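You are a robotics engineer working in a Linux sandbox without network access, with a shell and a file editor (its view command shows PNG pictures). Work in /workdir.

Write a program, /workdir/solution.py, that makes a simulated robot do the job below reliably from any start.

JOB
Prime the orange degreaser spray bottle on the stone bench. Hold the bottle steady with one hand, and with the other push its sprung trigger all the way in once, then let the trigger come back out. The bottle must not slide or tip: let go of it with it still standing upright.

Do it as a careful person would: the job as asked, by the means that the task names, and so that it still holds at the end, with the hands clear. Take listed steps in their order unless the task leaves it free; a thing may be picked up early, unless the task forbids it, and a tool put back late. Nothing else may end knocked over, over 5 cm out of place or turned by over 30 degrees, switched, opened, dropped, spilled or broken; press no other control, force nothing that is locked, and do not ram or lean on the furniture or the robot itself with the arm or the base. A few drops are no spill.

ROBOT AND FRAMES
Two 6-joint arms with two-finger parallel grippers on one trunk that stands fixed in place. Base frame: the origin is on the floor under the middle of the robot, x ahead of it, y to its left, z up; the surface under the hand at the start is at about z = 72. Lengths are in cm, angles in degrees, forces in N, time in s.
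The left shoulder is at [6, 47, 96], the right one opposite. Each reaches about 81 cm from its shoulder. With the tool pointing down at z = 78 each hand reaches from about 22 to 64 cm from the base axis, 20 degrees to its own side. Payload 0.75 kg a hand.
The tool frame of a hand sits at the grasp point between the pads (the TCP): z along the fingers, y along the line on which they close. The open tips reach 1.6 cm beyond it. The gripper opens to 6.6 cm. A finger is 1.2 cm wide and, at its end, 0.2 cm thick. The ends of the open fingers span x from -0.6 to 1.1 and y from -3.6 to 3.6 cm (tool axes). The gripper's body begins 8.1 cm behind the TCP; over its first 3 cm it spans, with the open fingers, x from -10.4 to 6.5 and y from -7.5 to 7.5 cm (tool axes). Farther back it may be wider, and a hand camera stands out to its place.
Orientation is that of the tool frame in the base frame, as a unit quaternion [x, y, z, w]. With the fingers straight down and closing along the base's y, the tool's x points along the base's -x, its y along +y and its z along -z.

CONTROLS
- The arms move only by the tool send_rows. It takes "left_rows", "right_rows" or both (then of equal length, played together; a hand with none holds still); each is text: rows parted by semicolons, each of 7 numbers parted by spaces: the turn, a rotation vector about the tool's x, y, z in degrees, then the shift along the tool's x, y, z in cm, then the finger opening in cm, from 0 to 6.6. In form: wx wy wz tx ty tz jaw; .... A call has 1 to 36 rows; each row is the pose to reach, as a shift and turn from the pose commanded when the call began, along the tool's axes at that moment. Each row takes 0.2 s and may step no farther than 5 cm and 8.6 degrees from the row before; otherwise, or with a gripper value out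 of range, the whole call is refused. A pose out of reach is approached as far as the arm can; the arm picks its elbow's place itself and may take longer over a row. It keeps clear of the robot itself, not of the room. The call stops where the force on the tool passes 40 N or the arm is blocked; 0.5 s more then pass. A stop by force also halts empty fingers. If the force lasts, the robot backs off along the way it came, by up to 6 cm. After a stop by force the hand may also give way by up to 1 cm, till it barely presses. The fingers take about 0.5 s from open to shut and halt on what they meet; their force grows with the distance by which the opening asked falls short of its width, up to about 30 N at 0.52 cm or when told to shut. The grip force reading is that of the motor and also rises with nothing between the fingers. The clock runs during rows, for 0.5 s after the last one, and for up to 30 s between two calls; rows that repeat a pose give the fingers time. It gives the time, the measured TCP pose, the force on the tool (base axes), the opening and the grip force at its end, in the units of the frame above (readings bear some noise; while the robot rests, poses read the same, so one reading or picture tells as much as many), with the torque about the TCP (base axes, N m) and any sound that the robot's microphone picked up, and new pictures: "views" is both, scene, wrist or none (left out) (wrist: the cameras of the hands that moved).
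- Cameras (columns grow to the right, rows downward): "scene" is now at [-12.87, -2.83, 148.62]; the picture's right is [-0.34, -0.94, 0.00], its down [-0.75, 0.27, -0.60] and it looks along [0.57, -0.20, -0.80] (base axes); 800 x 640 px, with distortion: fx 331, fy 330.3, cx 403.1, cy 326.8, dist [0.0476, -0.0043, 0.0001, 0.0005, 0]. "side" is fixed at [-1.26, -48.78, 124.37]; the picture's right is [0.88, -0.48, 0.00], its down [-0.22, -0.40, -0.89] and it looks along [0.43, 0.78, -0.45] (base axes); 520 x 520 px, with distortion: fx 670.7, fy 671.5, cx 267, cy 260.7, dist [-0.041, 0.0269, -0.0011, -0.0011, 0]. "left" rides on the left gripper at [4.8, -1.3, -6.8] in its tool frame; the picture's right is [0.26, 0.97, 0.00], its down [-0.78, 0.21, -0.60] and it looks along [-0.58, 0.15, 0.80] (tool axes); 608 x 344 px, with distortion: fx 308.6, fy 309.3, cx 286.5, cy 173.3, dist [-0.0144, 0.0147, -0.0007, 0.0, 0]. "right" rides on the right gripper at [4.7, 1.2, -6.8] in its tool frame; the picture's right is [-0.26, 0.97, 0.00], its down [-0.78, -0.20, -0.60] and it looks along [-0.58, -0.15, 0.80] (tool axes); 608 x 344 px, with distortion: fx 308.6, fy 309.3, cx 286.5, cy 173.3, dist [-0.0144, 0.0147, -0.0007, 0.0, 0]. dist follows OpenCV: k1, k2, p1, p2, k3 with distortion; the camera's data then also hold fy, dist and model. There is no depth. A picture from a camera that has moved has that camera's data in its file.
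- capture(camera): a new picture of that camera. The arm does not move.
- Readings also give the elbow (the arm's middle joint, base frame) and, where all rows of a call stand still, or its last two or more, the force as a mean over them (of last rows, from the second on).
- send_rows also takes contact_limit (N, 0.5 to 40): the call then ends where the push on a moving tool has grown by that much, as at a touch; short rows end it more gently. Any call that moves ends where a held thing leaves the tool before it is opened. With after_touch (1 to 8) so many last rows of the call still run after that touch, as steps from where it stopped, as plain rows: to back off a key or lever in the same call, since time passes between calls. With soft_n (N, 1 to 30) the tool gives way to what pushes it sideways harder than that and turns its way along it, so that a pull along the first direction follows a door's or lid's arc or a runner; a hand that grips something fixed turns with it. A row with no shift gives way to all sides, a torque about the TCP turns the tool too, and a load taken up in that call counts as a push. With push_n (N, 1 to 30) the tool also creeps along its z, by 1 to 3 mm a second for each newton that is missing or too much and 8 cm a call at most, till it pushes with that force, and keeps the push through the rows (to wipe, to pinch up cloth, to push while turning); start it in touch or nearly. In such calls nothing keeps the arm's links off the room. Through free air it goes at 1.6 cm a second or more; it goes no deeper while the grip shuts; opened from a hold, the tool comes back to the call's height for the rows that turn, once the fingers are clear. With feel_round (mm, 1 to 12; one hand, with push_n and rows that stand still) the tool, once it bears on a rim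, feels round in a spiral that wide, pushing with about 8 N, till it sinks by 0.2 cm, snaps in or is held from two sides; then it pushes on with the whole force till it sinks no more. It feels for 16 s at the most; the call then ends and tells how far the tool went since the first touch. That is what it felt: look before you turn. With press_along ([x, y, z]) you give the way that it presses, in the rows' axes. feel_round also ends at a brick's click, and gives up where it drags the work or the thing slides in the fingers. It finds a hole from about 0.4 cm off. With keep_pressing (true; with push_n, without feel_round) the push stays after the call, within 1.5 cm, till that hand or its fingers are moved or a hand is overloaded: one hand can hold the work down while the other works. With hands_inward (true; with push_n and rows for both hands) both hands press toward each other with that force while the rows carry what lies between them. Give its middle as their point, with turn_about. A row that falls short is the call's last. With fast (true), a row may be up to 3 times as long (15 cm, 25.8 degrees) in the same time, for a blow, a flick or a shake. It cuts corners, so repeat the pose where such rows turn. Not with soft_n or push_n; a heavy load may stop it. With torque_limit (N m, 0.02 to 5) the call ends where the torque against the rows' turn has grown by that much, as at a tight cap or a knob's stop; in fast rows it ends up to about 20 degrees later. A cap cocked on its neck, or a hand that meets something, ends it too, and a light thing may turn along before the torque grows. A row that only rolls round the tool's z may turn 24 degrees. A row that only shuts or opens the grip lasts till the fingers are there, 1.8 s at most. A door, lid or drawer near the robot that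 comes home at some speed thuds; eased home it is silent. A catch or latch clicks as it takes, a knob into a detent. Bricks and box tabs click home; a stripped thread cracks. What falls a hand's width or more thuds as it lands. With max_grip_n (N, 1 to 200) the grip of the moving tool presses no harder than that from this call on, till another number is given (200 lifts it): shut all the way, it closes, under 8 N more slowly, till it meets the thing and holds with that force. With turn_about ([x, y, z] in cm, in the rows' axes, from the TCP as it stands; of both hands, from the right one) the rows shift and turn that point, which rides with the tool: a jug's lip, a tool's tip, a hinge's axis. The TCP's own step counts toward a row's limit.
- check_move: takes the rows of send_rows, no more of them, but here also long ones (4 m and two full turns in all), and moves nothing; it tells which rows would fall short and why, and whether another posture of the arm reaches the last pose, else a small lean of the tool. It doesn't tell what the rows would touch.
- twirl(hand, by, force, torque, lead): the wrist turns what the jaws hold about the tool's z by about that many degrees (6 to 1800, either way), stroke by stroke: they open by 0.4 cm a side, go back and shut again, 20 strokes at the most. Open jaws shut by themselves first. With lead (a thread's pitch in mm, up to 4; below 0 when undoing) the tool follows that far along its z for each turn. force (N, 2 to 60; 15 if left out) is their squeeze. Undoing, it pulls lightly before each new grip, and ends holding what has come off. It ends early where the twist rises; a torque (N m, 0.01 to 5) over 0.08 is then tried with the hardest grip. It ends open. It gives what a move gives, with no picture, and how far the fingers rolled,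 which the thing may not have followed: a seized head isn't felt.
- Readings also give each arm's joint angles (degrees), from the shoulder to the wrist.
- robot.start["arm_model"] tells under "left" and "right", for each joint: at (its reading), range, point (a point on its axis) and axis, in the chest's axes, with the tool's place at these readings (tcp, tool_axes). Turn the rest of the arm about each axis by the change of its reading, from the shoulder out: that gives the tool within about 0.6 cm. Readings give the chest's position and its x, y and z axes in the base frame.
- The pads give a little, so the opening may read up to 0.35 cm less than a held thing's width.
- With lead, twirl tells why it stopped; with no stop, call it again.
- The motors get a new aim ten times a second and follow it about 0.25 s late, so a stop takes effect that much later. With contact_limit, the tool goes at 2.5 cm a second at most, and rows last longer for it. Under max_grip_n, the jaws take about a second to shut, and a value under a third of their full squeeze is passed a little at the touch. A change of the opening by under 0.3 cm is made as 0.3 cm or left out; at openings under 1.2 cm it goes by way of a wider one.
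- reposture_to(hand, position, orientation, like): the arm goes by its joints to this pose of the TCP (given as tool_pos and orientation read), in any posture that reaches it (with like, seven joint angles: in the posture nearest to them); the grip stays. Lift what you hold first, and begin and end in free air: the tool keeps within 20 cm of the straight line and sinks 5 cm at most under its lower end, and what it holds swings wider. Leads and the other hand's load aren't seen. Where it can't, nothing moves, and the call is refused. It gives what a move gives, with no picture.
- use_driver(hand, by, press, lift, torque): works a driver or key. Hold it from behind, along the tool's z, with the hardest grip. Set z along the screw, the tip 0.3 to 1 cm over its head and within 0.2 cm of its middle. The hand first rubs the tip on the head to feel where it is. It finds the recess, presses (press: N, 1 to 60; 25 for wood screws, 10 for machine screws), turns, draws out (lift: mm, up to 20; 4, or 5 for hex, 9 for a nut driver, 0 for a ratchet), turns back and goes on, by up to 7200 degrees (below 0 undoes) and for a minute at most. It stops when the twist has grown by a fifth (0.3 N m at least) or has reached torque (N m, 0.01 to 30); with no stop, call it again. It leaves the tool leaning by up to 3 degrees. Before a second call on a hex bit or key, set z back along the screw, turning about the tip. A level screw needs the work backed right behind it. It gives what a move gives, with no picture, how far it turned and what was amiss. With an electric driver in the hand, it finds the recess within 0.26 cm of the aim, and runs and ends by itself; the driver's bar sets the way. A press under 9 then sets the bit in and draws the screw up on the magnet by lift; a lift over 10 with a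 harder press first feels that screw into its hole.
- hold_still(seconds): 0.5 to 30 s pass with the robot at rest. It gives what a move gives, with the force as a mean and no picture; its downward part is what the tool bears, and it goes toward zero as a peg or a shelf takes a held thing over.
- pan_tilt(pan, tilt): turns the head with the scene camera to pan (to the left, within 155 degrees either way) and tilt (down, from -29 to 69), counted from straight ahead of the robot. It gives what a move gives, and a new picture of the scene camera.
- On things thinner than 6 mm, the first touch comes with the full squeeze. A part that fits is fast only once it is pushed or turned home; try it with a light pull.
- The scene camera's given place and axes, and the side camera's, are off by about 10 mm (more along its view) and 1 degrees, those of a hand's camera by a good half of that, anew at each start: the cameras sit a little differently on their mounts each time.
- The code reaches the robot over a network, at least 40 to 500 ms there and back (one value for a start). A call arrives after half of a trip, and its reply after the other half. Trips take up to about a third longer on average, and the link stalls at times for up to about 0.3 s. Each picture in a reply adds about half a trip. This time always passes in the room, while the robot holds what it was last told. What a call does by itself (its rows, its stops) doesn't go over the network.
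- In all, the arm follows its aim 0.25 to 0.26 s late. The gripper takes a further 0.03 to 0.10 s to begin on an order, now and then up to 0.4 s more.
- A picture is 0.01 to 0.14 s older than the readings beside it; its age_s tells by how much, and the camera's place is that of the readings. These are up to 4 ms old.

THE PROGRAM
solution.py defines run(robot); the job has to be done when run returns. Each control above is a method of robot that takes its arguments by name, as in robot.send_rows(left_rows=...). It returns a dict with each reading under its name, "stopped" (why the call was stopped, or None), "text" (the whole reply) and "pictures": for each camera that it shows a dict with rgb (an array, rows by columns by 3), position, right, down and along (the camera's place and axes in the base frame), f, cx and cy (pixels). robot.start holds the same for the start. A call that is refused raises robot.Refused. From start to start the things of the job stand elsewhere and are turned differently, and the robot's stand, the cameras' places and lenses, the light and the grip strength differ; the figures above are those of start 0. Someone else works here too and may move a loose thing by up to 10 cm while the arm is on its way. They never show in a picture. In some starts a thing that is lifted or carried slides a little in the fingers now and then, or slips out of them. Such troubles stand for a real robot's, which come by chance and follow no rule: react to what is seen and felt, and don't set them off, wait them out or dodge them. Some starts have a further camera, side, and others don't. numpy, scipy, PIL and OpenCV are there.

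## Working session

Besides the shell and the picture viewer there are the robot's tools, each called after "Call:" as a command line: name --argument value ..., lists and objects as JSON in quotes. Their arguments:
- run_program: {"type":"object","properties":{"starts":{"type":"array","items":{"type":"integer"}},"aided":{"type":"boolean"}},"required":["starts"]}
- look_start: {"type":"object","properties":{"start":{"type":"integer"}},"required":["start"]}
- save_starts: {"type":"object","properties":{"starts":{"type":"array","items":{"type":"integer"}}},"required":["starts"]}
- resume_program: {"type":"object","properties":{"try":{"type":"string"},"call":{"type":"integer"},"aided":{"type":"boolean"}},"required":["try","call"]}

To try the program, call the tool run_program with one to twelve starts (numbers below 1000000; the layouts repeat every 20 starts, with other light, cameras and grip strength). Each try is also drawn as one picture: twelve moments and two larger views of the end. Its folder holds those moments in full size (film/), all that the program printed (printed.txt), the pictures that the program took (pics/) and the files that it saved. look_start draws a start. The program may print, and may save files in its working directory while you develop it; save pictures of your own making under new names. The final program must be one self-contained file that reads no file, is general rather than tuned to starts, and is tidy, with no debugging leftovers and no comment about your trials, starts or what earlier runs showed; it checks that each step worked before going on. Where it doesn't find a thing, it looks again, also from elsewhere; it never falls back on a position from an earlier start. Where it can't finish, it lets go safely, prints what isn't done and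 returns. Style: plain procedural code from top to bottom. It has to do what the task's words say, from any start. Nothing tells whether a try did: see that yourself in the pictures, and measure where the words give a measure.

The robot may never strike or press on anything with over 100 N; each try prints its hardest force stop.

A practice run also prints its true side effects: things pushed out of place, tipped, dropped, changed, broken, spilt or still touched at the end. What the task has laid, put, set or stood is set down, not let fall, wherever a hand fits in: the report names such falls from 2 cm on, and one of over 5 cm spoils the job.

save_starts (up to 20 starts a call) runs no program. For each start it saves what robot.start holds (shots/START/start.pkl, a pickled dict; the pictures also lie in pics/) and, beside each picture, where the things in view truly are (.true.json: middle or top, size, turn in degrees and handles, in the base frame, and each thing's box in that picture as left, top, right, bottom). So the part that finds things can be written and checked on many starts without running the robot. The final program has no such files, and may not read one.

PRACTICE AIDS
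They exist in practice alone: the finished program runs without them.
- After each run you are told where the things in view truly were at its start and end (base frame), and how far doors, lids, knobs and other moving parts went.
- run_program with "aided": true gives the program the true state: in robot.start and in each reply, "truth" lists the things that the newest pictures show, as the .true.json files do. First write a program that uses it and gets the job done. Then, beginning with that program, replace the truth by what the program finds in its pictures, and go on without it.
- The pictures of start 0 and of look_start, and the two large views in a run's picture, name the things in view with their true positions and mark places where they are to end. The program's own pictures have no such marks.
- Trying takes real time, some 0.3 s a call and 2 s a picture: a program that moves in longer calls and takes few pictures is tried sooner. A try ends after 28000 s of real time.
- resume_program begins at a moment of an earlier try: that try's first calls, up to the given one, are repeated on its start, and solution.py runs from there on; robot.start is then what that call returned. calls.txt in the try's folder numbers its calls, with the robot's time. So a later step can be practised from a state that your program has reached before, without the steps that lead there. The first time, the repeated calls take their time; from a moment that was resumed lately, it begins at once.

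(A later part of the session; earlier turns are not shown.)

View /workdir/tmp/z.png

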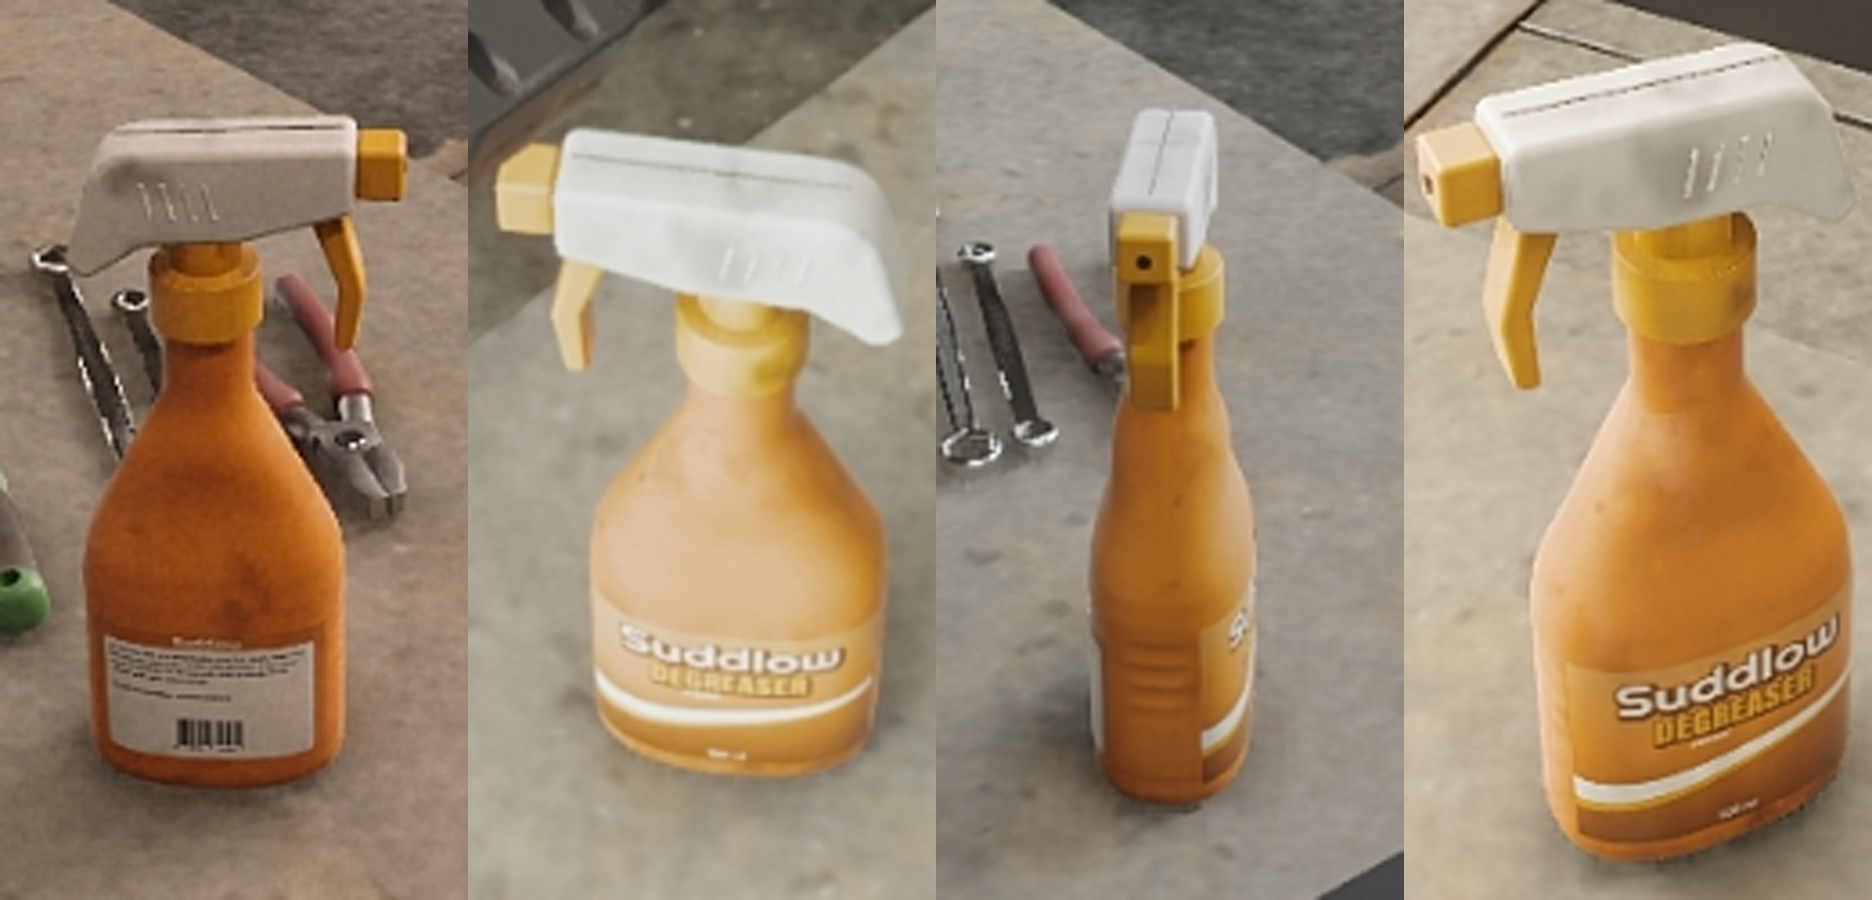

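View /workdir/tmp/z2.png

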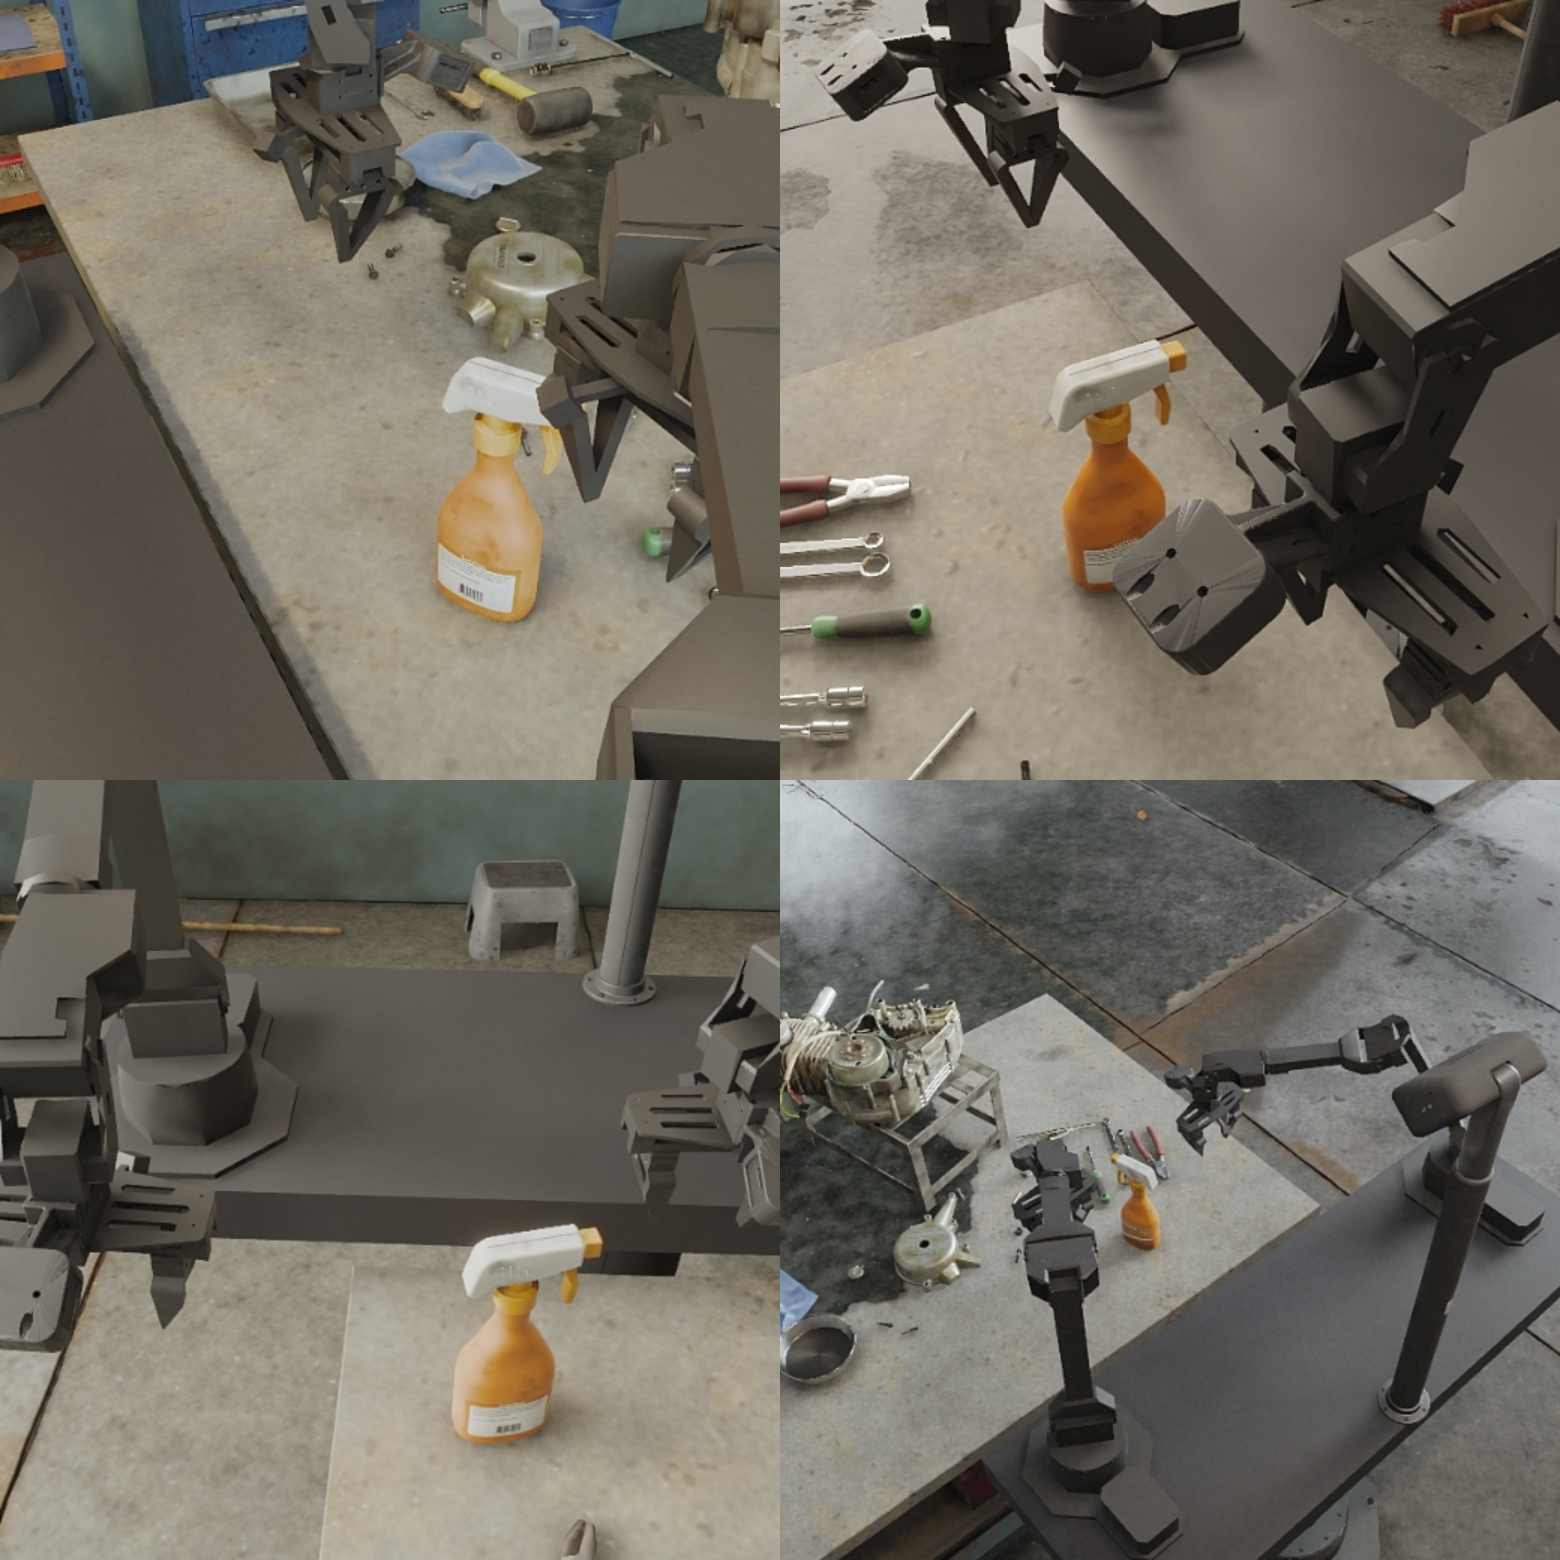

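```bash
cd /workdir; mkdir -p dev; cat > dev/base.py <<'E'
import time, pickle
import numpy as np, cv2
from scipy.spatial.transform import Rotation as Rot

def frame(R, p):
    T = np.eye(4); T[:3,:3] = R; T[:3,3] = p; return T
def turn(axis, deg):
    return Rot.from_rotvec(np.asarray(axis,float)/np.linalg.norm(axis)*np.radians(deg)).as_matrix()
JO=[0,1,3,4,5,6]
def arm_model(start, hand):
    m = start['arm_model'][hand]
    C = frame(np.array(start['chest axes']).T, start['chest position'])
    ax = np.array(m['axis'])[JO] @ C[:3,:3].T
    U,_,Vt=np.linalg.svd(np.array(m['tool_axes']).T)
    return dict(at=np.array(m['at'])[JO], lim=np.array(m['range'])[JO], pt=np.array(m['point'])[JO] @ C[:3,:3].T + C[:3,3],
                ax=ax/np.linalg.norm(ax,axis=1)[:,None], tool=C@frame(U@Vt, m['tcp']))
def fk(m, q):
    T=np.eye(4); pts=[]; axs=[]
    for i in range(6):
        pts.append(T[:3,:3]@m['pt'][i]+T[:3,3]); axs.append(T[:3,:3]@m['ax'][i])
        R=cv2.Rodrigues(m['ax'][i]*np.radians(q[i]-m['at'][i]))[0]
        T=T@frame(R, m['pt'][i]-R@m['pt'][i])
    return T@m['tool'], np.array(pts), np.array(axs)
def ik(m, G, q):
    q=np.array(q,float)
    for _ in range(60):
        T,pts,axs=fk(m,q)
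        e=np.r_[G[:3,3]-T[:3,3], 20*cv2.Rodrigues(G[:3,:3]@T[:3,:3].T)[0].ravel()]
        if np.abs(e).max()<0.005: return q
        J=np.vstack([np.cross(axs,T[:3,3]-pts).T, 20*axs.T])
        d=np.degrees(np.linalg.solve(J.T@J+0.5*np.eye(6),J.T@e))
        q+=d*min(1,25/np.abs(d).max())
    return None
def ik_all(m,G):
    out=[]
    for r in (-90,0,90):
      for w in (-90,90):
        q=ik(m,G,[m['at'][0],0,80,r,50,w])
        if q is None: continue
        for f in (0,1):
            c=q.copy()
            if f: c[3]+=180;c[4]*=-1;c[5]+=180
            c=(c+180)%360-180
            if (c>m['lim'][:,0]).all() and (c<m['lim'][:,1]).all() and not any(np.abs(c-o).max()<2 for o in out): out.append(c)
    return out
def read_pose(r,hand):
    return frame(Rot.from_quat(r[hand+'_orientation']).as_matrix(), r[hand+'_tool_pos'])
def read_q(r,hand): return np.array(r[hand+'_joint angles'])[JO]
def rows_text(C, poses, jaws):
    out=[]
    for T,j in zip(poses,jaws):
        D=np.linalg.inv(C)@T
        out.append(' '.join('%.3f'%v for v in np.r_[np.degrees(Rot.from_matrix(D[:3,:3]).as_rotvec()),D[:3,3],j]))
    return '; '.join(out)
def side_tool(az, pitch, up=1):
    z=np.array([np.cos(np.radians(az))*np.cos(np.radians(pitch)),np.sin(np.radians(az))*np.cos(np.radians(pitch)),-np.sin(np.radians(pitch))])
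    y=up*np.array([np.sin(np.radians(az)),-np.cos(np.radians(az)),0])
    return np.column_stack([np.cross(y,z),y,z])
def line(A,B,step=2.5,ang=6):
    rv=Rot.from_matrix(A[:3,:3].T@B[:3,:3]).as_rotvec()
    n=int(max(1,np.ceil(np.linalg.norm(B[:3,3]-A[:3,3])/step),np.ceil(np.degrees(np.linalg.norm(rv))/ang)))
    return [frame(A[:3,:3]@Rot.from_rotvec(rv*i/n).as_matrix(),A[:3,3]+(B[:3,3]-A[:3,3])*i/n) for i in range(1,n+1)]
E
cat > dev/explore_head.py <<'E'
S={}
LOG=[]
def setup(robot):
    S['robot']=robot; S['r']=robot.start
    S['m']={h:arm_model(robot.start,h) for h in ('left','right')} if 'arm_model' in robot.start else None
    S['cmd']={h:read_pose(robot.start,h) for h in ('left','right')}
    S['jaw']={h:6.6 for h in ('left','right')}
def note(r,tag):
    S['r']=r
    LOG.append((tag,{k:v for k,v in r.items()},{h:S['cmd'][h].copy() for h in S['cmd']}))
    pickle.dump(LOG,open('log.pkl','wb'))
def truth(r):
    t=r.get('truth') or []
    if isinstance(t,dict): t=t.get('things',[])
    b=[x for x in t if x['name']=='degreaser spray']; g=[x for x in t if x['name']=='degreaser spray trigger']
    return (b[0] if b else None),(g[0] if g else None)
def play(hand,poses,jaw=None,tag='',views=None,**kw):
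    if jaw is not None: S['jaw'][hand]=jaw
    for i in range(0,len(poses),36):
        part=poses[i:i+36]
        a={hand+'_rows':rows_text(S['cmd'][hand],part,[S['jaw'][hand]]*len(part))}
        if views and i+36>=len(poses): a['views']=views
        r=S['robot'].send_rows(**a,**kw)
        S['cmd'][hand]=part[-1]
        note(r,tag)
        T=read_pose(r,hand)
        b,g=truth(r)
        print(tag,hand,'t',r['t'],'stop',r['stopped'],'err',np.round(T[:3,3]-part[-1][:3,3],2),np.round(np.degrees(Rot.from_matrix(T[:3,:3]@part[-1][:3,:3].T).as_rotvec()),1),'F',r[hand+'_wrist_force'],'w',r[hand+'_gripper_width'],r[hand+'_finger_force'],'q',r[hand+'_joint angles'],'|',b and (b['centre'],b['yaw'],b['tilt']),g and g['now'])
    return r
def goto(hand,G,step=2.5,**kw): return play(hand,line(S['cmd'][hand],G,step),**kw)
def joint_move(hand,q1,**kw):
    m=S['m'][hand]; q0=ik(m,S['cmd'][hand],read_q(S['r'],hand))
    for n in range(1,200):
        P=[fk(m,q0+(q1-q0)*i/n)[0] for i in range(n+1)]
        if all(np.linalg.norm(a[:3,3]-b[:3,3])<3.5 and np.degrees(Rot.from_matrix(a[:3,:3].T@b[:3,:3]).magnitude())<7.5 for a,b in zip(P,P[1:])) and np.abs(q1-q0).max()/n<9: break
    return play(hand,P[1:],**kw)
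E
cat > /tmp/d.py <<'E'
import sys; sys.path.insert(0,'/workdir/dev')
from base import *
import json
for s in range(20):
    d=pickle.load(open(f'/workdir/shots/{s}/start.pkl','rb'))
    b=[t for t in json.load(open(f'/workdir/shots/{s}/pics/000_scene.true.json'))['things'] if t['name']=='degreaser spray'][0]
    print(s,b['centre'],b['yaw'])
    for h in ('left','right'):
        m=arm_model(d,h)
        nat=np.degrees(np.arctan2(b['centre'][1]-m['pt'][1][1],b['centre'][0]-6))
        for sd in (90,-90):
            az=(b['yaw']+sd+180)%360-180
            dev=(az-nat+180)%360-180
            if abs(dev)>80: continue
            G=frame(side_tool(az,25),[b['centre'][0],b['centre'][1],88.8])
            print('   side',h,round(az),round(dev),[np.round(q).tolist() for q in ik_all(m,G)])
        G=frame(side_tool(b['yaw'],90),[b['centre'][0],b['centre'][1],92.8])
        print('   top',h,[np.round(q).tolist() for q in ik_all(m,G)])
E
python3 /tmp/d.py
```

```text
0 [35.0, -2.3, 83.2] 165.0
   side left -105 -45 [[43.0, 38.0, 91.0, 86.0, 53.0, 59.0], [43.0, 38.0, 91.0, -94.0, -53.0, -121.0]]
   top left [[60.0, 52.0, 32.0, 0.0, 96.0, 45.0]]
   side right 75 18 [[48.0, 25.0, 117.0, 133.0, 34.0, 30.0], [48.0, 25.0, 117.0, -47.0, -34.0, -150.0]]
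   top right [[57.0, 39.0, 57.0, 0.0, 84.0, 72.0]]
1 [38.0, 11.5, 83.2] 121.0
   side left 31 79 [[70.0, 40.0, 87.0, -64.0, 83.0, -52.0], [70.0, 40.0, 87.0, 116.0, -83.0, 128.0]]
   top left [[48.0, 27.0, 78.0, -0.0, 76.0, -11.0]]
   side right 31 -30 [[71.0, 47.0, 73.0, -88.0, 36.0, -73.0], [71.0, 47.0, 73.0, 92.0, -36.0, 107.0]]
   top right []
2 [46.7, 8.9, 83.2] -78.0
   side left 12 55 [[61.0, 40.0, 87.0, -78.0, 62.0, -60.0], [61.0, 40.0, 87.0, 102.0, -62.0, 120.0]]
   top left [[43.0, 46.0, 43.0, 0.0, 90.0, 145.0]]
   side right 12 -42 [[66.0, 58.0, 51.0, -73.0, 50.0, -86.0], [66.0, 58.0, 51.0, 107.0, -50.0, 94.0]]
   top right []
3 [49.2, 10.9, 83.2] 57.0
   side left -33 7 [[43.0, 27.0, 113.0, -159.0, 26.0, -15.0], [43.0, 27.0, 113.0, 21.0, -26.0, 165.0]]
   top left [[40.0, 48.0, 40.0, -0.0, 92.0, -83.0]]
   top right []
4 [29.1, -3.8, 83.2] -134.0
   side left -44 22 [[75.0, 28.0, 110.0, -122.0, 34.0, -39.0], [75.0, 28.0, 110.0, 58.0, -34.0, 141.0]]
   top left [[66.0, 46.0, 43.0, 0.0, 91.0, 112.0]]
   side right 136 74 [[40.0, 39.0, 88.0, 67.0, 79.0, 53.0], [40.0, 39.0, 88.0, -113.0, -79.0, -127.0]]
   top right [[62.0, 29.0, 74.0, 0.0, 77.0, 16.0]]
5 [44.9, 5.4, 83.2] -162.0
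   side left -72 -25 [[36.0, 31.0, 105.0, 114.0, 35.0, 44.0], [36.0, 31.0, 105.0, -66.0, -35.0, -136.0]]
   top left [[47.0, 51.0, 34.0, 0.0, 95.0, 65.0]]
   side right 108 55 [[38.0, 57.0, 52.0, -109.0, -64.0, -101.0], [38.0, 57.0, 52.0, 71.0, 64.0, 79.0]]
   top right []
6 [37.4, 2.1, 83.2] 47.0
   side left -43 12 [[61.0, 26.0, 115.0, -145.0, 29.0, -23.0], [61.0, 26.0, 115.0, 35.0, -29.0, 157.0]]
   top left [[55.0, 43.0, 49.0, -0.0, 88.0, -78.0]]
   side right 137 80 [[39.0, 60.0, 46.0, -116.0, -90.0, -108.0], [39.0, 60.0, 46.0, 64.0, 90.0, 72.0]]
   top right []
7 [44.0, 0.2, 83.2] 142.0
   side left -128 -77 [[33.0, 64.0, 38.0, -115.0, -89.0, -103.0], [33.0, 64.0, 38.0, 65.0, 89.0, 77.0]]
   top left []
   side right 52 1 []
   top right []
8 [39.5, -10.1, 83.2] -51.0
   top left []
   side right 39 -9 [[53.0, 19.0, 127.0, -157.0, 33.0, -14.0], [53.0, 19.0, 127.0, 23.0, -33.0, 166.0]]
   top right [[48.0, 31.0, 71.0, -0.0, 79.0, -81.0]]
9 [42.7, 11.6, 83.2] 122.0
   side left 32 76 [[65.0, 43.0, 81.0, -66.0, 82.0, -57.0], [65.0, 43.0, 81.0, 114.0, -82.0, 123.0]]
   top left [[44.0, 33.0, 66.0, -0.0, 80.0, -14.0]]
   side right 32 -26 [[66.0, 50.0, 67.0, -86.0, 31.0, -79.0], [66.0, 50.0, 67.0, 94.0, -31.0, 101.0]]
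   top right []
10 [36.4, 0.7, 83.2] 38.0
   side left -52 5 [[59.0, 26.0, 115.0, -166.0, 26.0, -10.0], [59.0, 26.0, 115.0, 14.0, -26.0, 170.0]]
   top left [[57.0, 45.0, 46.0, -0.0, 89.0, -85.0]]
   side right 128 71 [[39.0, 49.0, 68.0, -112.0, -78.0, -115.0], [39.0, 49.0, 68.0, 68.0, 78.0, 65.0]]
   top right [[57.0, 49.0, 38.0, -0.0, 93.0, -161.0]]
11 [35.0, 16.6, 83.2] -8.0
   side left -98 -52 [[22.0, 22.0, 123.0, 85.0, 62.0, 39.0], [22.0, 22.0, 123.0, -95.0, -62.0, -141.0]]
   top left [[46.0, 16.0, 95.0, -0.0, 70.0, -142.0]]
   side right 82 17 [[60.0, 48.0, 70.0, 94.0, 20.0, 75.0], [60.0, 48.0, 70.0, -86.0, -20.0, -105.0]]
   top right []
12 [35.2, 5.7, 83.2] -42.0
   side left -132 -77 [[34.0, 43.0, 81.0, 65.0, 83.0, 56.0], [34.0, 43.0, 81.0, -115.0, -83.0, -124.0]]
   top left [[55.0, 32.0, 68.0, -0.0, 80.0, -167.0]]
   side right 48 -13 [[66.0, 33.0, 101.0, -136.0, 24.0, -34.0], [66.0, 33.0, 101.0, 44.0, -24.0, 146.0]]
   top right []
13 [39.9, -3.9, 83.2] -167.0
   side left -77 -21 [[48.0, 35.0, 96.0, 115.0, 29.0, 48.0], [48.0, 35.0, 96.0, -65.0, -29.0, -132.0]]
   top left []
   side right 103 51 [[34.0, 37.0, 93.0, 82.0, 59.0, 57.0], [34.0, 37.0, 93.0, -98.0, -59.0, -123.0]]
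   top right [[52.0, 43.0, 49.0, 0.0, 88.0, 39.0]]
14 [35.6, -7.6, 83.2] -22.0
   side left -112 -50 [[46.0, 48.0, 71.0, 77.0, 58.0, 70.0], [46.0, 48.0, 71.0, -103.0, -58.0, -110.0]]
   top left []
   side right 68 15 [[45.0, 20.0, 127.0, 142.0, 36.0, 22.0], [45.0, 20.0, 127.0, -38.0, -36.0, -158.0]]
   top right [[53.0, 30.0, 73.0, -0.0, 78.0, -105.0]]
15 [36.9, -9.5, 83.2] 107.0
   side left 17 78 []
   top left []
   side right 17 -34 [[67.0, 23.0, 121.0, -107.0, 47.0, -39.0], [67.0, 23.0, 121.0, 73.0, -47.0, 141.0]]
   top right [[51.0, 28.0, 75.0, 0.0, 77.0, 123.0]]
16 [33.2, -15.2, 83.2] -78.0
   side left 12 78 []
   top left []
   side right 12 -37 [[71.0, 17.0, 133.0, -103.0, 53.0, -33.0], [71.0, 17.0, 133.0, 77.0, -53.0, 147.0]]
   top right [[49.0, 16.0, 95.0, -0.0, 69.0, -53.0]]
17 [40.9, 6.3, 83.2] 15.0
   side left -75 -26 [[38.0, 27.0, 113.0, 117.0, 38.0, 39.0], [38.0, 27.0, 113.0, -63.0, -38.0, -141.0]]
   top left [[49.0, 40.0, 55.0, -0.0, 85.0, -116.0]]
   side right 105 48 [[42.0, 50.0, 68.0, -103.0, -56.0, -107.0], [42.0, 50.0, 68.0, 77.0, 56.0, 73.0]]
   top right []
18 [34.5, -3.0, 83.2] 43.0
   side left -47 13 [[66.0, 29.0, 108.0, -139.0, 27.0, -29.0], [66.0, 29.0, 108.0, 41.0, -27.0, 151.0]]
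   top left [[60.0, 54.0, 28.0, -0.0, 98.0, -77.0]]
   side right 133 76 [[37.0, 45.0, 76.0, -114.0, -82.0, -121.0], [37.0, 45.0, 76.0, 66.0, 82.0, 59.0]]
   top right [[57.0, 37.0, 61.0, -0.0, 83.0, -166.0]]
19 [41.2, 10.8, 83.2] 118.0
   side left 28 74 [[67.0, 41.0, 84.0, -67.0, 79.0, -56.0], [67.0, 41.0, 84.0, 113.0, -79.0, 124.0]]
   top left [[46.0, 32.0, 68.0, -0.0, 80.0, -16.0]]
   side right 28 -31 [[69.0, 49.0, 69.0, -85.0, 36.0, -76.0], [69.0, 49.0, 69.0, 95.0, -36.0, 104.0]]
   top right []
```

```bash
cd /workdir; cat > dev/e1.py <<'E'
def run(robot):
    setup(robot); note(robot.start,'start')
    print(robot.start.get('truth') is not None)
    b,g=truth(robot.start)
    f=np.radians(b['yaw']+180); F=np.array([np.cos(f),np.sin(f),0]); L=np.array([-F[1],F[0],0]); Z=np.array([0,0,1.])
    N=np.array([b['centre'][0],b['centre'][1],72])-0.75*F
    # right hand out of the way
    C=S['cmd']['right']; goto('right',frame(C[:3,:3],C[:3,3]+[0,-15,3]),tag='away')
    C=S['cmd']['left']; goto('left',frame(C[:3,:3],C[:3,3]+[-3,8,3]),tag='away')
    az=b['yaw']-90
    R=side_tool(az,20); P=N+1.5*F+16.7*Z
    G=frame(R,P-14*R[:,2]+3*Z)
    qs=ik_all(S['m']['left'],G); q=[x for x in qs if x[4]>0][0]; print(q)
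    joint_move('left',q,tag='side14',views='both')
    for d,u in ((9,5),(6,3),(4,0)):
        goto('left',frame(R,P-d*R[:,2]+u*Z),tag='side%d'%d,views='wrist')
    for j in (4,2,0):
        play('left',[S['cmd']['left']]*3,jaw=j,tag='jaw%d'%j,views='wrist')
    play('left',[S['cmd']['left']]*3,jaw=6.6,tag='open')
    # level camera views
    for pitch,daz in ((-10,0),(-10,30),(0,-30)):
        R2=side_tool(az+daz,pitch)
        G=frame(R2,P-6*R2[:,2]+1*Z)
        goto('left',G,tag='lev',views='both')
    goto('left',frame(R,P-14*R[:,2]),tag='back')
    # holder from the front, tilted
    Rh=side_tool(b['yaw'],55,-1); Ph=N+0.5*F+20.6*Z
    G=frame(Rh,Ph-12*Rh[:,2])
    qs=ik_all(S['m']['right'],G); print(qs); q=[x for x in qs if x[4]>0][0]
    joint_move('right',q,tag='hold12',views='both')
    for d in (8,5):
        goto('right',frame(Rh,Ph-d*Rh[:,2]),tag='hold%d'%d,views='both')
    print(S['r']['text'])
E
cat dev/base.py dev/explore_head.py dev/e1.py > solution.py
```

```text
(no output)
```

Call:
run_program --starts '[6]' --aided true

```text
start 6: the program ran to its end; ended at 32 s after 17 calls; force stops 0; side effects: none; picture: runs/002_start6/film.png
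truly, at the start (base frame, cm): degreaser spray middle [37.4, 2.1, 83.2], turned 47.0 degrees; degreaser spray trigger middle [35.3, -0.2, 90.0], turned to -0.0 degrees (shut 0.0, open 20.0); cover bolt middle [45.0, 20.4, 72.4], turned -26.0 degrees; cover bolt middle [47.0, 27.4, 72.4], turned 51.0 degrees; flywheel nut middle [52.5, 23.5, 72.5], turned -70.0 degrees; bent holding rod middle [53.9, 15.6, 72.3], turned -152.0 degrees; flat screwdriver middle [54.8, 1.0, 73.1], turned -24.0 degrees; puller bolt middle [65.5, 12.5, 77.9], turned to 0.0 degrees (shut 0.0, open 1440.0); pliers middle [51.7, -11.8, 72.8], turned 160.0 degrees; puller spindle middle [65.5, 12.5, 75.6], slid to 0.0 (shut 0.0, open 0.6); small ring spanner middle [54.9, -8.2, 72.4], turned 157.0 degrees; flywheel puller middle [65.5, 12.5, 74.0], turned -90.0 degrees; long ring spanner middle [57.7, -6.8, 72.4], turned 156.0 degrees; magneto cover middle [61.0, 39.3, 74.6], turned -104.0 degrees; short t-spanner middle [63.2, 6.4, 73.0], turned -117.0 degrees; long t-spanner middle [62.5, 4.2, 72.7], turned -115.0 degrees
truly, at the end (base frame, cm): degreaser spray middle [37.4, 2.1, 83.2], turned 47.0 degrees; degreaser spray trigger middle [35.3, -0.2, 90.0], turned to -0.0 degrees (shut 0.0, open 20.0); cover bolt middle [45.0, 20.4, 72.4], turned -26.0 degrees; flat screwdriver middle [54.8, 1.0, 73.1], turned -24.0 degrees; bent holding rod middle [53.9, 15.6, 72.3], turned -152.0 degrees; cover bolt middle [47.0, 27.4, 72.4], turned 51.0 degrees; flywheel nut middle [52.5, 23.5, 72.5], turned -70.0 degrees; pliers middle [51.7, -11.8, 72.8], turned 160.0 degrees; small ring spanner middle [54.9, -8.2, 72.4], turned 157.0 degrees; long ring spanner middle [57.7, -6.8, 72.4],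 turned 156.0 degrees; puller bolt middle [65.5, 12.5, 77.9], turned to 0.0 degrees (shut 0.0, open 1440.0); puller spindle middle [65.5, 12.5, 75.6], slid to 0.0 (shut 0.0, open 0.6); short t-spanner middle [63.2, 6.4, 73.0], turned -117.0 degrees; flywheel puller middle [65.5, 12.5, 74.0], turned -90.0 degrees; long t-spanner middle [62.5, 4.2, 72.7], turned -115.0 degrees; magneto cover middle [61.0, 39.3, 74.6], turned -104.0 degrees
truly, parts that move: degreaser spray trigger turns from 0 (shut) to 20 (open) degrees: -0 at the start, -0 to -0 on the way, -0 at the end; puller bolt turns from 0 (shut) to 1440 (open) degrees: 0 at the start, 0 to 0 on the way, 0 at the end; puller spindle slides from 0 (shut) to 6 (open) mm: 0 at the start, 0 to 0 on the way, 0 at the end
47.0, 0) -0.0
open left t 20.2 stop None err [-0.01  0.07  0.42] [-0.2 -0.3 -0.1] F [-2.8, 5.0, 6.3] w 6.57 0.1 q [64.3, 20.9, 0.0, 124.6, -147.5, 39.4, -19.0] | ([37.5, 2.0, 83.3], 47.0, 0) -0.0
lev left t 21.9 stop None err [0.15 0.13 0.36] [0.5 0.1 0.2] F [-3.9, 7.2, 9.9] w 6.57 0.0 q [66.2, 40.5, 0.0, 127.0, -157.1, 88.3, -5.3] | ([37.4, 2.1, 83.2], 47.0, 0) -0.0
lev left t 23.3 stop None err [1.13 1.92 0.47] [ -0.2  -0.4 -19.8] F [-2.6, 11.2, 8.2] w 6.57 0.0 q [72.8, 42.0, 0.0, 121.5, -140.7, 87.7, -10.5] | ([37.4, 2.1, 83.2], 47.0, 0) -0.0
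lev left t 25.1 stop None err [-1.38 -1.91 -1.48] [-4.5 -4.2 19.9] F [3.1, -7.9, -13.5] w 6.57 0.1 q [58.3, 39.4, 0.0, 128.0, -174.9, 83.3, -2.8] | ([37.4, 2.1, 83.2], 47.0, 0) -0.0
back left t 26.7 stop None err [ 2.6  -4.6  -3.77] [-11.8 -12.1   4. ] F [3.6, -9.5, -13.2] w 6.57 0.2 q [73.5, 29.5, 0.0, 131.5, -143.6, 71.4, -10.3] | ([37.4, 2.1, 83.2], 47.0, 0) -0.0
[array([ 62.02195888,  10.20147177,  90.69369973, -11.97309751,
        45.70300724,  20.77857574]), array([  62.02195888,   10.20147177,   90.69369973,  168.02690249,
        -45.70300724, -159.22142426])]
hold12 right t 29.2 stop None err [-0.   -0.3   0.21] [-0.2  0.4 -0.6] F [-7.7, -14.5, -3.6] w 6.6 0.2 q [61.9, 9.8, 0.0, 90.6, -12.0, 46.5, 21.2] | ([37.4, 2.1, 83.2], 47.0, 0) -0.0
hold8 right t 30.4 stop None err [-0.31 -0.22  0.25] [-0.2  0.  -0.1] F [-9.0, -14.9, -3.4] w 6.6 0.0 q [61.4, 15.1, 0.0, 89.6, -12.4, 42.1, 21.1] | ([37.4, 2.1, 83.2], 47.0, 0) -0.0
hold5 right t 31.6 stop None err [-0.38 -0.22  0.24] [-0.2 -0.   0.2] F [-9.7, -14.7, -0.2] w 6.6 0.0 q [61.0, 19.4, 0.0, 88.0, -12.7, 39.3, 21.1] | ([37.4, 2.1, 83.2], 47.0, 0) -0.0
t: 31.6
left_tool_pos: [29.84, 5.97, 89.71]
left_orientation: [0.687, -0.239, 0.645, 0.235]
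left_wrist_force: [2.7, -5.6, -10.8]
left_wrist_torque: [-0.16, -0.16, 0.0]
left_gripper_width: 6.57
left_finger_force: 0.1
left_joint angles: [73.5, 29.4, 0.0, 131.7, -143.6, 71.3, -10.3]
left_elbow: [11.59, 27.9, 119.21]
right_tool_pos: [35.23, -0.03, 96.94]
right_orientation: [-0.382, 0.874, 0.119, 0.275]
right_wrist_force: [-9.7, -14.7, -0.2]
right_wrist_torque: [-0.36, 0.25, -0.11]
right_gripper_width: 6.6
right_finger_force: 0.0
right_joint angles: [61.0, 19.4, 0.0, 88.0, -12.7, 39.3, 21.1]
right_elbow: [13.6, -33.41, 122.29]
right joints allow a turn about the tool's z of: [150.0, -190.0]
chest position: [0.0, -0.01, 96.0]
chest axes: [[1.0, 0.0, 0.0], [0.0, 1.0, 0.0], [0.0, 0.0, 1.0]]
head pan, tilt: [13.2, 60.9]
```

```bash
cd /workdir; ls runs/002_start6 runs/002_start6/*/; head -c 5000 runs/002_start6/printed.txt; cat runs/002_start6/calls.txt | cut -c1-200
```

```text
runs/002_start6:
calls.txt
film
film.png
log.pkl
pics
printed.txt
solution.py

runs/002_start6/film/:
00_0s.png
01_11s.png
02_17s.png
03_17s.png
04_22s.png
05_23s.png
06_25s.png
07_29s.png
08_30s.png
09_30s.png
10_32s.png
11_32s.png

runs/002_start6/pics/:
000_left.json
000_left.png
000_right.json
000_right.png
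000_scene.json
000_scene.png
000_side.json
000_side.png
003_left.json
003_left.png
003_scene.json
003_scene.png
004_left.json
004_left.png
005_left.json
005_left.png
006_left.json
006_left.png
007_left.json
007_left.png
008_left.json
008_left.png
010_left.json
010_left.png
012_left.json
012_left.png
012_scene.json
012_scene.png
013_left.json
013_left.png
013_scene.json
013_scene.png
014_left.json
014_left.png
014_scene.json
014_scene.png
016_right.json
016_right.png
016_scene.json
016_scene.png
017_right.json
017_right.png
017_scene.json
017_scene.png
018_right.json
018_right.png
018_scene.json
018_scene.png
True
away right t 2.0 stop None err [ 0.37  0.38 -0.5 ] [0.1 0.5 0.1] F [13.4, 11.0, 3.6] w 6.6 0.1 q [37.4, -0.4, 0.0, 93.0, 0.3, 88.4, 37.2] | ([37.4, 2.1, 83.2], 47.0, 0) -0.0
away left t 3.5 stop None err [ 0.09 -0.41 -0.28] [0.2 0.5 0. ] F [11.2, -10.2, 2.1] w 6.6 0.0 q [37.1, 2.5, 0.0, 95.7, 0.1, 83.0, 37.1] | ([37.4, 2.1, 83.2], 47.0, 0) -0.0
[  72.34491338   -1.16420419  140.64468853 -131.04702907   37.65137288
  -31.4619178 ]
side14 left t 10.6 stop None err [ 0.24 -0.06 -0.13] [ 0.2 -0.1  0.6] F [3.5, -12.2, -5.3] w 6.6 0.0 q [72.3, -0.6, 0.0, 140.2, -130.1, 38.0, -32.1] | ([37.4, 2.1, 83.2], 47.0, 0) -0.0
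side9 left t 11.8 stop None err [-0.31  0.3   0.3 ] [-0.2 -0.2  0.2] F [-6.2, 10.6, -0.5] w 6.6 0.1 q [68.3, 3.8, 0.0, 132.6, -133.4, 33.9, -32.2] | ([37.4, 2.1, 83.2], 47.0, 0) -0.0
side6 left t 12.9 stop None err [-0.25  0.25  0.15] [ 0.3 -0.2 -0.1] F [-6.2, 10.7, 4.7] w 6.6 0.0 q [65.8, 12.5, 0.0, 128.2, -141.2, 35.5, -25.4] | ([37.4, 2.1, 83.2], 47.0, 0) -0.0
side4 left t 14.0 stop None err [-0.2   0.21  0.33] [ 0.4 -0.1 -0.1] F [-5.5, 10.7, 5.1] w 6.6 0.1 q [64.6, 20.6, 0.0, 124.9, -146.6, 38.9, -19.8] | ([37.4, 2.1, 83.2], 47.0, 0) -0.0
jaw4 left t 15.5 stop None err [-0.15  0.06  0.38] [-0.1 -0.4 -0.3] F [-3.4, 7.3, 5.5] w 3.99 0.0 q [64.5, 20.8, 0.0, 124.8, -147.3, 39.3, -19.2] | ([37.4, 2.1, 83.2], 47.0, 0) -0.0
jaw2 left t 17.0 stop None err [-0.07  0.07  0.39] [-0.1 -0.2 -0.3] F [-4.2, 6.1, 2.3] w 2.01 0.0 q [64.3, 20.8, 0.0, 124.7, -147.7, 39.2, -18.9] | ([37.4, 2.1, 83.2], 47.0, 0) -0.0
jaw0 left t 18.5 stop None err [0.05 0.18 0.37] [-0.1 -0.1  0.1] F [-3.1, 8.4, 5.0] w 0.0 25.8 q [64.3, 20.8, 0.0, 124.7, -146.9, 39.3, -19.2] | ([37.4, 2.1, 83.2], 47.0, 0) -0.0
open left t 20.2 stop None err [-0.01  0.07  0.42] [-0.2 -0.3 -0.1] F [-2.8, 5.0, 6.3] w 6.57 0.1 q [64.3, 20.9, 0.0, 124.6, -147.5, 39.4, -19.0] | ([37.5, 2.0, 83.3], 47.0, 0) -0.0
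lev left t 21.9 stop None err [0.15 0.13 0.36] [0.5 0.1 0.2] F [-3.9, 7.2, 9.9] w 6.57 0.0 q [66.2, 40.5, 0.0, 127.0, -157.1, 88.3, -5.3] | ([37.4, 2.1, 83.2], 47.0, 0) -0.0
lev left t 23.3 stop None err [1.13 1.92 0.47] [ -0.2  -0.4 -19.8] F [-2.6, 11.2, 8.2] w 6.57 0.0 q [72.8, 42.0, 0.0, 121.5, -140.7, 87.7, -10.5] | ([37.4, 2.1, 83.2], 47.0, 0) -0.0
lev left t 25.1 stop None err [-1.38 -1.91 -1.48] [-4.5 -4.2 19.9] F [3.1, -7.9, -13.5] w 6.57 0.1 q [58.3, 39.4, 0.0, 128.0, -174.9, 83.3, -2.8] | ([37.4, 2.1, 83.2], 47.0, 0) -0.0
back left t 26.7 stop None err [ 2.6  -4.6  -3.77] [-11.8 -12.1   4. ] F [3.6, -9.5, -13.2] w 6.57 0.2 q [73.5, 29.5, 0.0, 131.5, -143.6, 71.4, -10.3] | ([37.4, 2.1, 83.2], 47.0, 0) -0.0
[array([ 62.02195888,  10.20147177,  90.69369973, -11.97309751,
        45.70300724,  20.77857574]), array([  62.02195888,   10.20147177,   90.69369973,  168.02690249,
        -45.70300724, -159.22142426])]
hold12 right t 29.2 stop None err [-0.   -0.3   0.21] [-0.2  0.4 -0.6] F [-7.7, -14.5, -3.6] w 6.6 0.2 q [61.9, 9.8, 0.0, 90.6, -12.0, 46.5, 21.2] | ([37.4, 2.1, 83.2], 47.0, 0) -0.0
hold8 right t 30.4 stop None err [-0.31 -0.22  0.25] [-0.2  0.  -0.1] F [-9.0, -14.9, -3.4] w 6.6 0.0 q [61.4, 15.1, 0.0, 89.6, -12.4, 42.1, 21.1] | ([37.4, 2.1, 83.2], 47.0, 0) -0.0
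hold5 right t 31.6 stop None err [-0.38 -0.22  0.24] [-0.2 -0.   0.2] F [-9.7, -14.7, -0.2] w 6.6 0.0 q [61.0, 19.4, 0.0, 88.0, -12.7, 39.3, 21.1] | ([37.4, 2.1, 83.2], 47.0, 0) -0.0
t: 31.6
left_tool_pos: [29.84, 5.97, 89.71]
left_orientation: [0.687, -0.239, 0.645, 0.235]
left_wrist_force: [2.7, -5.6, -10.8]
left_wrist_torque: [-0.16, -0.16, 0.0]
left_gripper_width: 6.57
left_finger_force: 0.1
left_joint angles: [73.5, 29.4, 0.0, 131.7, -143.6, 71.3, -10.3]
left_elbow: [11.59, 27.9, 119.21]
right_tool_pos: [35.23, -0.03, 96.94]
right_orientation: [-0.382, 0.874, 0.119, 0.275]
right_wrist_force: [-9.7, -14.7, -0.2]
right_wrist_torque: [-0.36, 0.25, -0.11]
right_gripper_width: 6.6
right_finger_force: 0.0
right_joint angles: [61.0, 19.4, 0.0, 88.0, -12.7, 39.3, 21.1]
right_elbow: [13.6, -33.41, 122.29]
right joints allow a turn about the tool's z of: [150.0, -190.0]
chest position: [0.0, -0.01, 96.0]
chest axes: [[1.0, 0.0, 0.0], [0.0, 1.0, 0.0], [0.0, 0.0, 1.0]]
head pan, tilt: [13.2, 60.9]
1 2.0 s send_rows
2 3.5 s send_rows
3 10.6 s send_rows
4 11.8 s send_rows
5 12.9 s send_rows
6 14.0 s send_rows
7 15.5 s send_rows
8 17.0 s send_rows
9 18.5 s send_rows
10 20.2 s send_rows
11 21.9 s send_rows
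12 23.3 s send_rows
13 25.1 s send_rows
14 26.7 s send_rows
15 29.2 s send_rows
16 30.4 s send_rows
17 31.6 s send_rows
```

View /workdir/runs/002_start6/film.png

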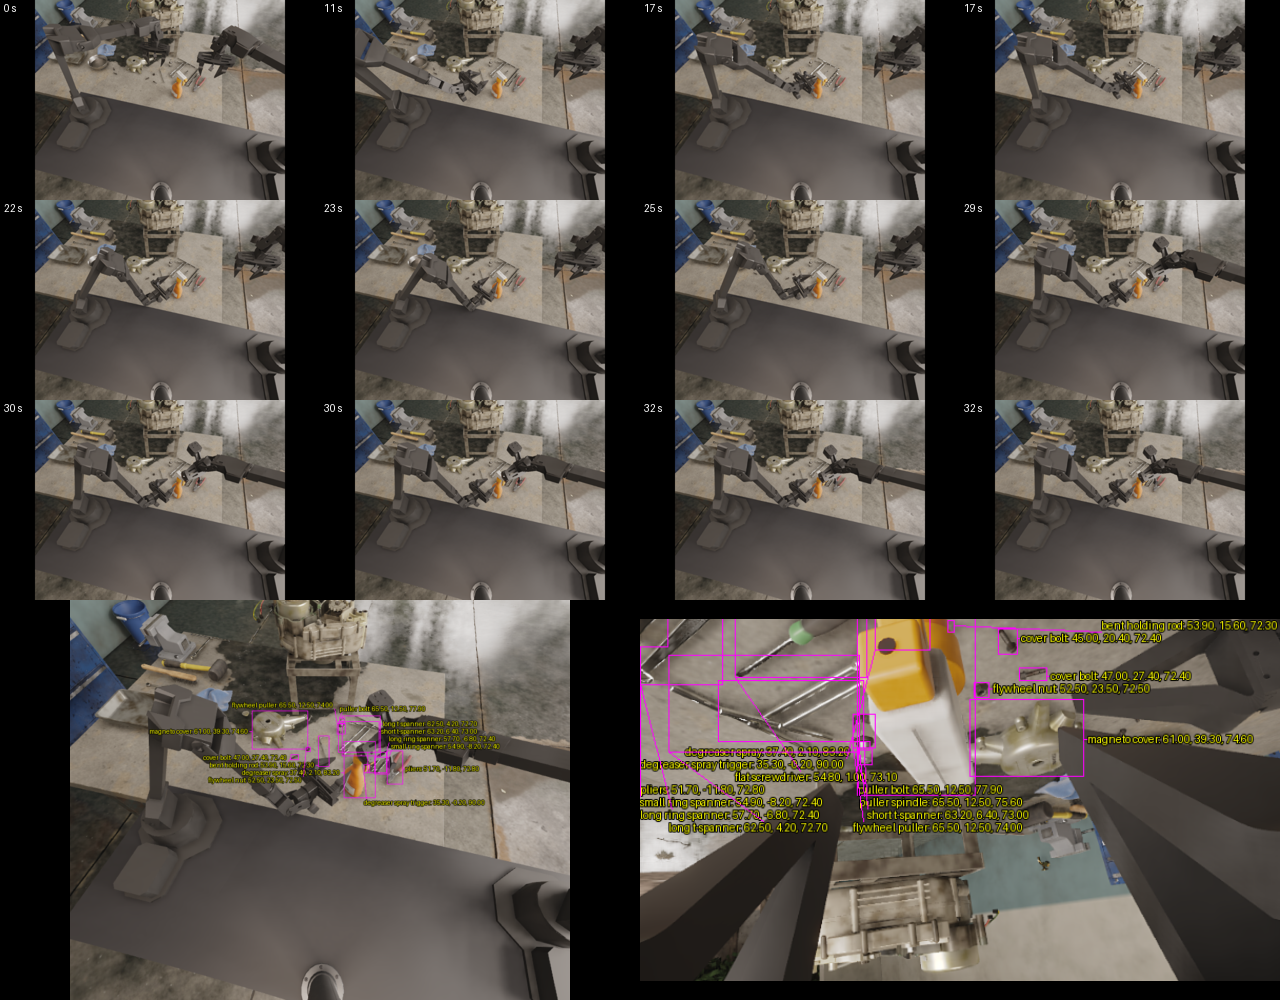

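```bash
cd /workdir; cat > dev/mont.py <<'E'
import sys,cv2,numpy as np
out=sys.argv[1]; cols=int(sys.argv[2]); fs=sys.argv[3:]
ims=[]
for f in fs:
    im=cv2.imread(f); 
    if ims: im=cv2.resize(im,(ims[0].shape[1],ims[0].shape[0]))
    cv2.putText(im,f.split('/')[-1],(5,15),0,0.5,(255,0,255),1); ims.append(im)
while len(ims)%cols: ims.append(ims[0]*0)
cv2.imwrite(out,np.vstack([np.hstack(ims[i:i+cols]) for i in range(0,len(ims),cols)]))
E
python3 dev/mont.py tmp/m.png 3 runs/002_start6/pics/0{03,04,05,06,07,08,10,12,13,14}_left.png runs/002_start6/pics/0{16,17}_right.png
python3 - <<'E'
import pickle
L=pickle.load(open('/workdir/runs/002_start6/log.pkl','rb'))
for i in (12,13): print(L[i][1]['text'],'\n')
print(L[3][1].keys()); print(L[3][1]['truth'][:2])
E
```

```text
t: 23.3
left_tool_pos: [32.26, 4.8, 89.13]
left_orientation: [0.614, -0.18, 0.737, 0.217]
left_wrist_force: [-2.6, 11.2, 8.2]
left_wrist_torque: [-0.22, -0.3, -0.03]
left_gripper_width: 6.57
left_finger_force: 0.0
left_joint angles: [72.8, 42.0, 0.0, 121.5, -140.7, 87.7, -10.5]
left_elbow: [13.2, 23.61, 114.28]
left hand out of reach, approached as far as the arm can: row 3 (row 3: the arm would meet the robot's body; short by 0.8 cm and 8.0 degrees)
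right_tool_pos: [33.9, -25.72, 104.74]
right_orientation: [0.001, 1.0, -0.003, -0.009]
right_wrist_force: [5.3, 4.4, -1.1]
right_wrist_torque: [0.04, -0.07, -0.06]
right_gripper_width: 6.6
right_finger_force: 0.0
right_joint angles: [37.1, -0.9, 0.0, 93.4, 0.3, 88.5, 37.1]
right_elbow: [10.4, -43.71, 126.09]
left joints allow a turn about the tool's z of: [160.0, -40.0]
chest position: [0.0, -0.01, 96.0]
chest axes: [[1.0, 0.0, 0.0], [0.0, 1.0, 0.0], [0.0, 0.0, 1.0]]
head pan, tilt: [13.2, 60.9] 

t: 25.1
left_tool_pos: [33.75, 5.38, 88.22]
left_orientation: [0.595, -0.309, 0.669, 0.323]
left_wrist_force: [3.1, -7.9, -13.5]
left_wrist_torque: [-0.31, -0.23, 0.09]
left_gripper_width: 6.57
left_finger_force: 0.1
left_joint angles: [58.3, 39.4, 0.0, 128.0, -174.9, 83.3, -2.8]
left_elbow: [18.4, 26.91, 115.4]
left hand out of reach, approached as far as the arm can: row 5 (row 5: joint 4 at its end (1 is at the shoulder); short by 0.9 cm and 7.0 degrees)
right_tool_pos: [33.9, -25.74, 104.79]
right_orientation: [0.001, 1.0, -0.003, -0.009]
right_wrist_force: [6.4, 5.0, 0.7]
right_wrist_torque: [-0.01, -0.01, -0.02]
right_gripper_width: 6.6
right_finger_force: 0.0
right_joint angles: [37.1, -0.9, 0.0, 93.5, 0.3, 88.5, 37.1]
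right_elbow: [10.4, -43.71, 126.09]
left joints allow a turn about the tool's z of: [170.0, -170.0]
chest position: [0.0, -0.01, 96.0]
chest axes: [[1.0, 0.0, 0.0], [0.0, 1.0, 0.0], [0.0, 0.0, 1.0]]
head pan, tilt: [13.2, 60.9] 

dict_keys(['stopped', 'text', 't', 'left_tool_pos', 'left_orientation', 'left_wrist_force', 'left_wrist_torque', 'left_gripper_width', 'left_finger_force', 'left_joint angles', 'left_elbow', 'right_tool_pos', 'right_orientation', 'right_wrist_force', 'right_wrist_torque', 'right_gripper_width', 'right_finger_force', 'right_joint angles', 'right_elbow', "left joints allow a turn about the tool's z of", 'chest position', 'chest axes', 'head pan, tilt', 'truth', 'pictures'])
[{'name': 'degreaser spray', 'centre': [37.4, 2.1, 83.2], 'size': [9.9, 5.2, 22.5], 'yaw': 47.0, 'tilt': 0, 'foot_top_z': [72.0, 94.5]}, {'name': 'degreaser spray trigger', 'centre': [35.3, -0.2, 90.0], 'handles': [[34.9, -0.7, 89.5]], 'moves': 'turns', 'axis': [0.73, -0.68, 0.0], 'pivot': [35.6, 0.1, 92.3], 'now': -0.0, 'shut_open': [0.0, 20.0]}]
```

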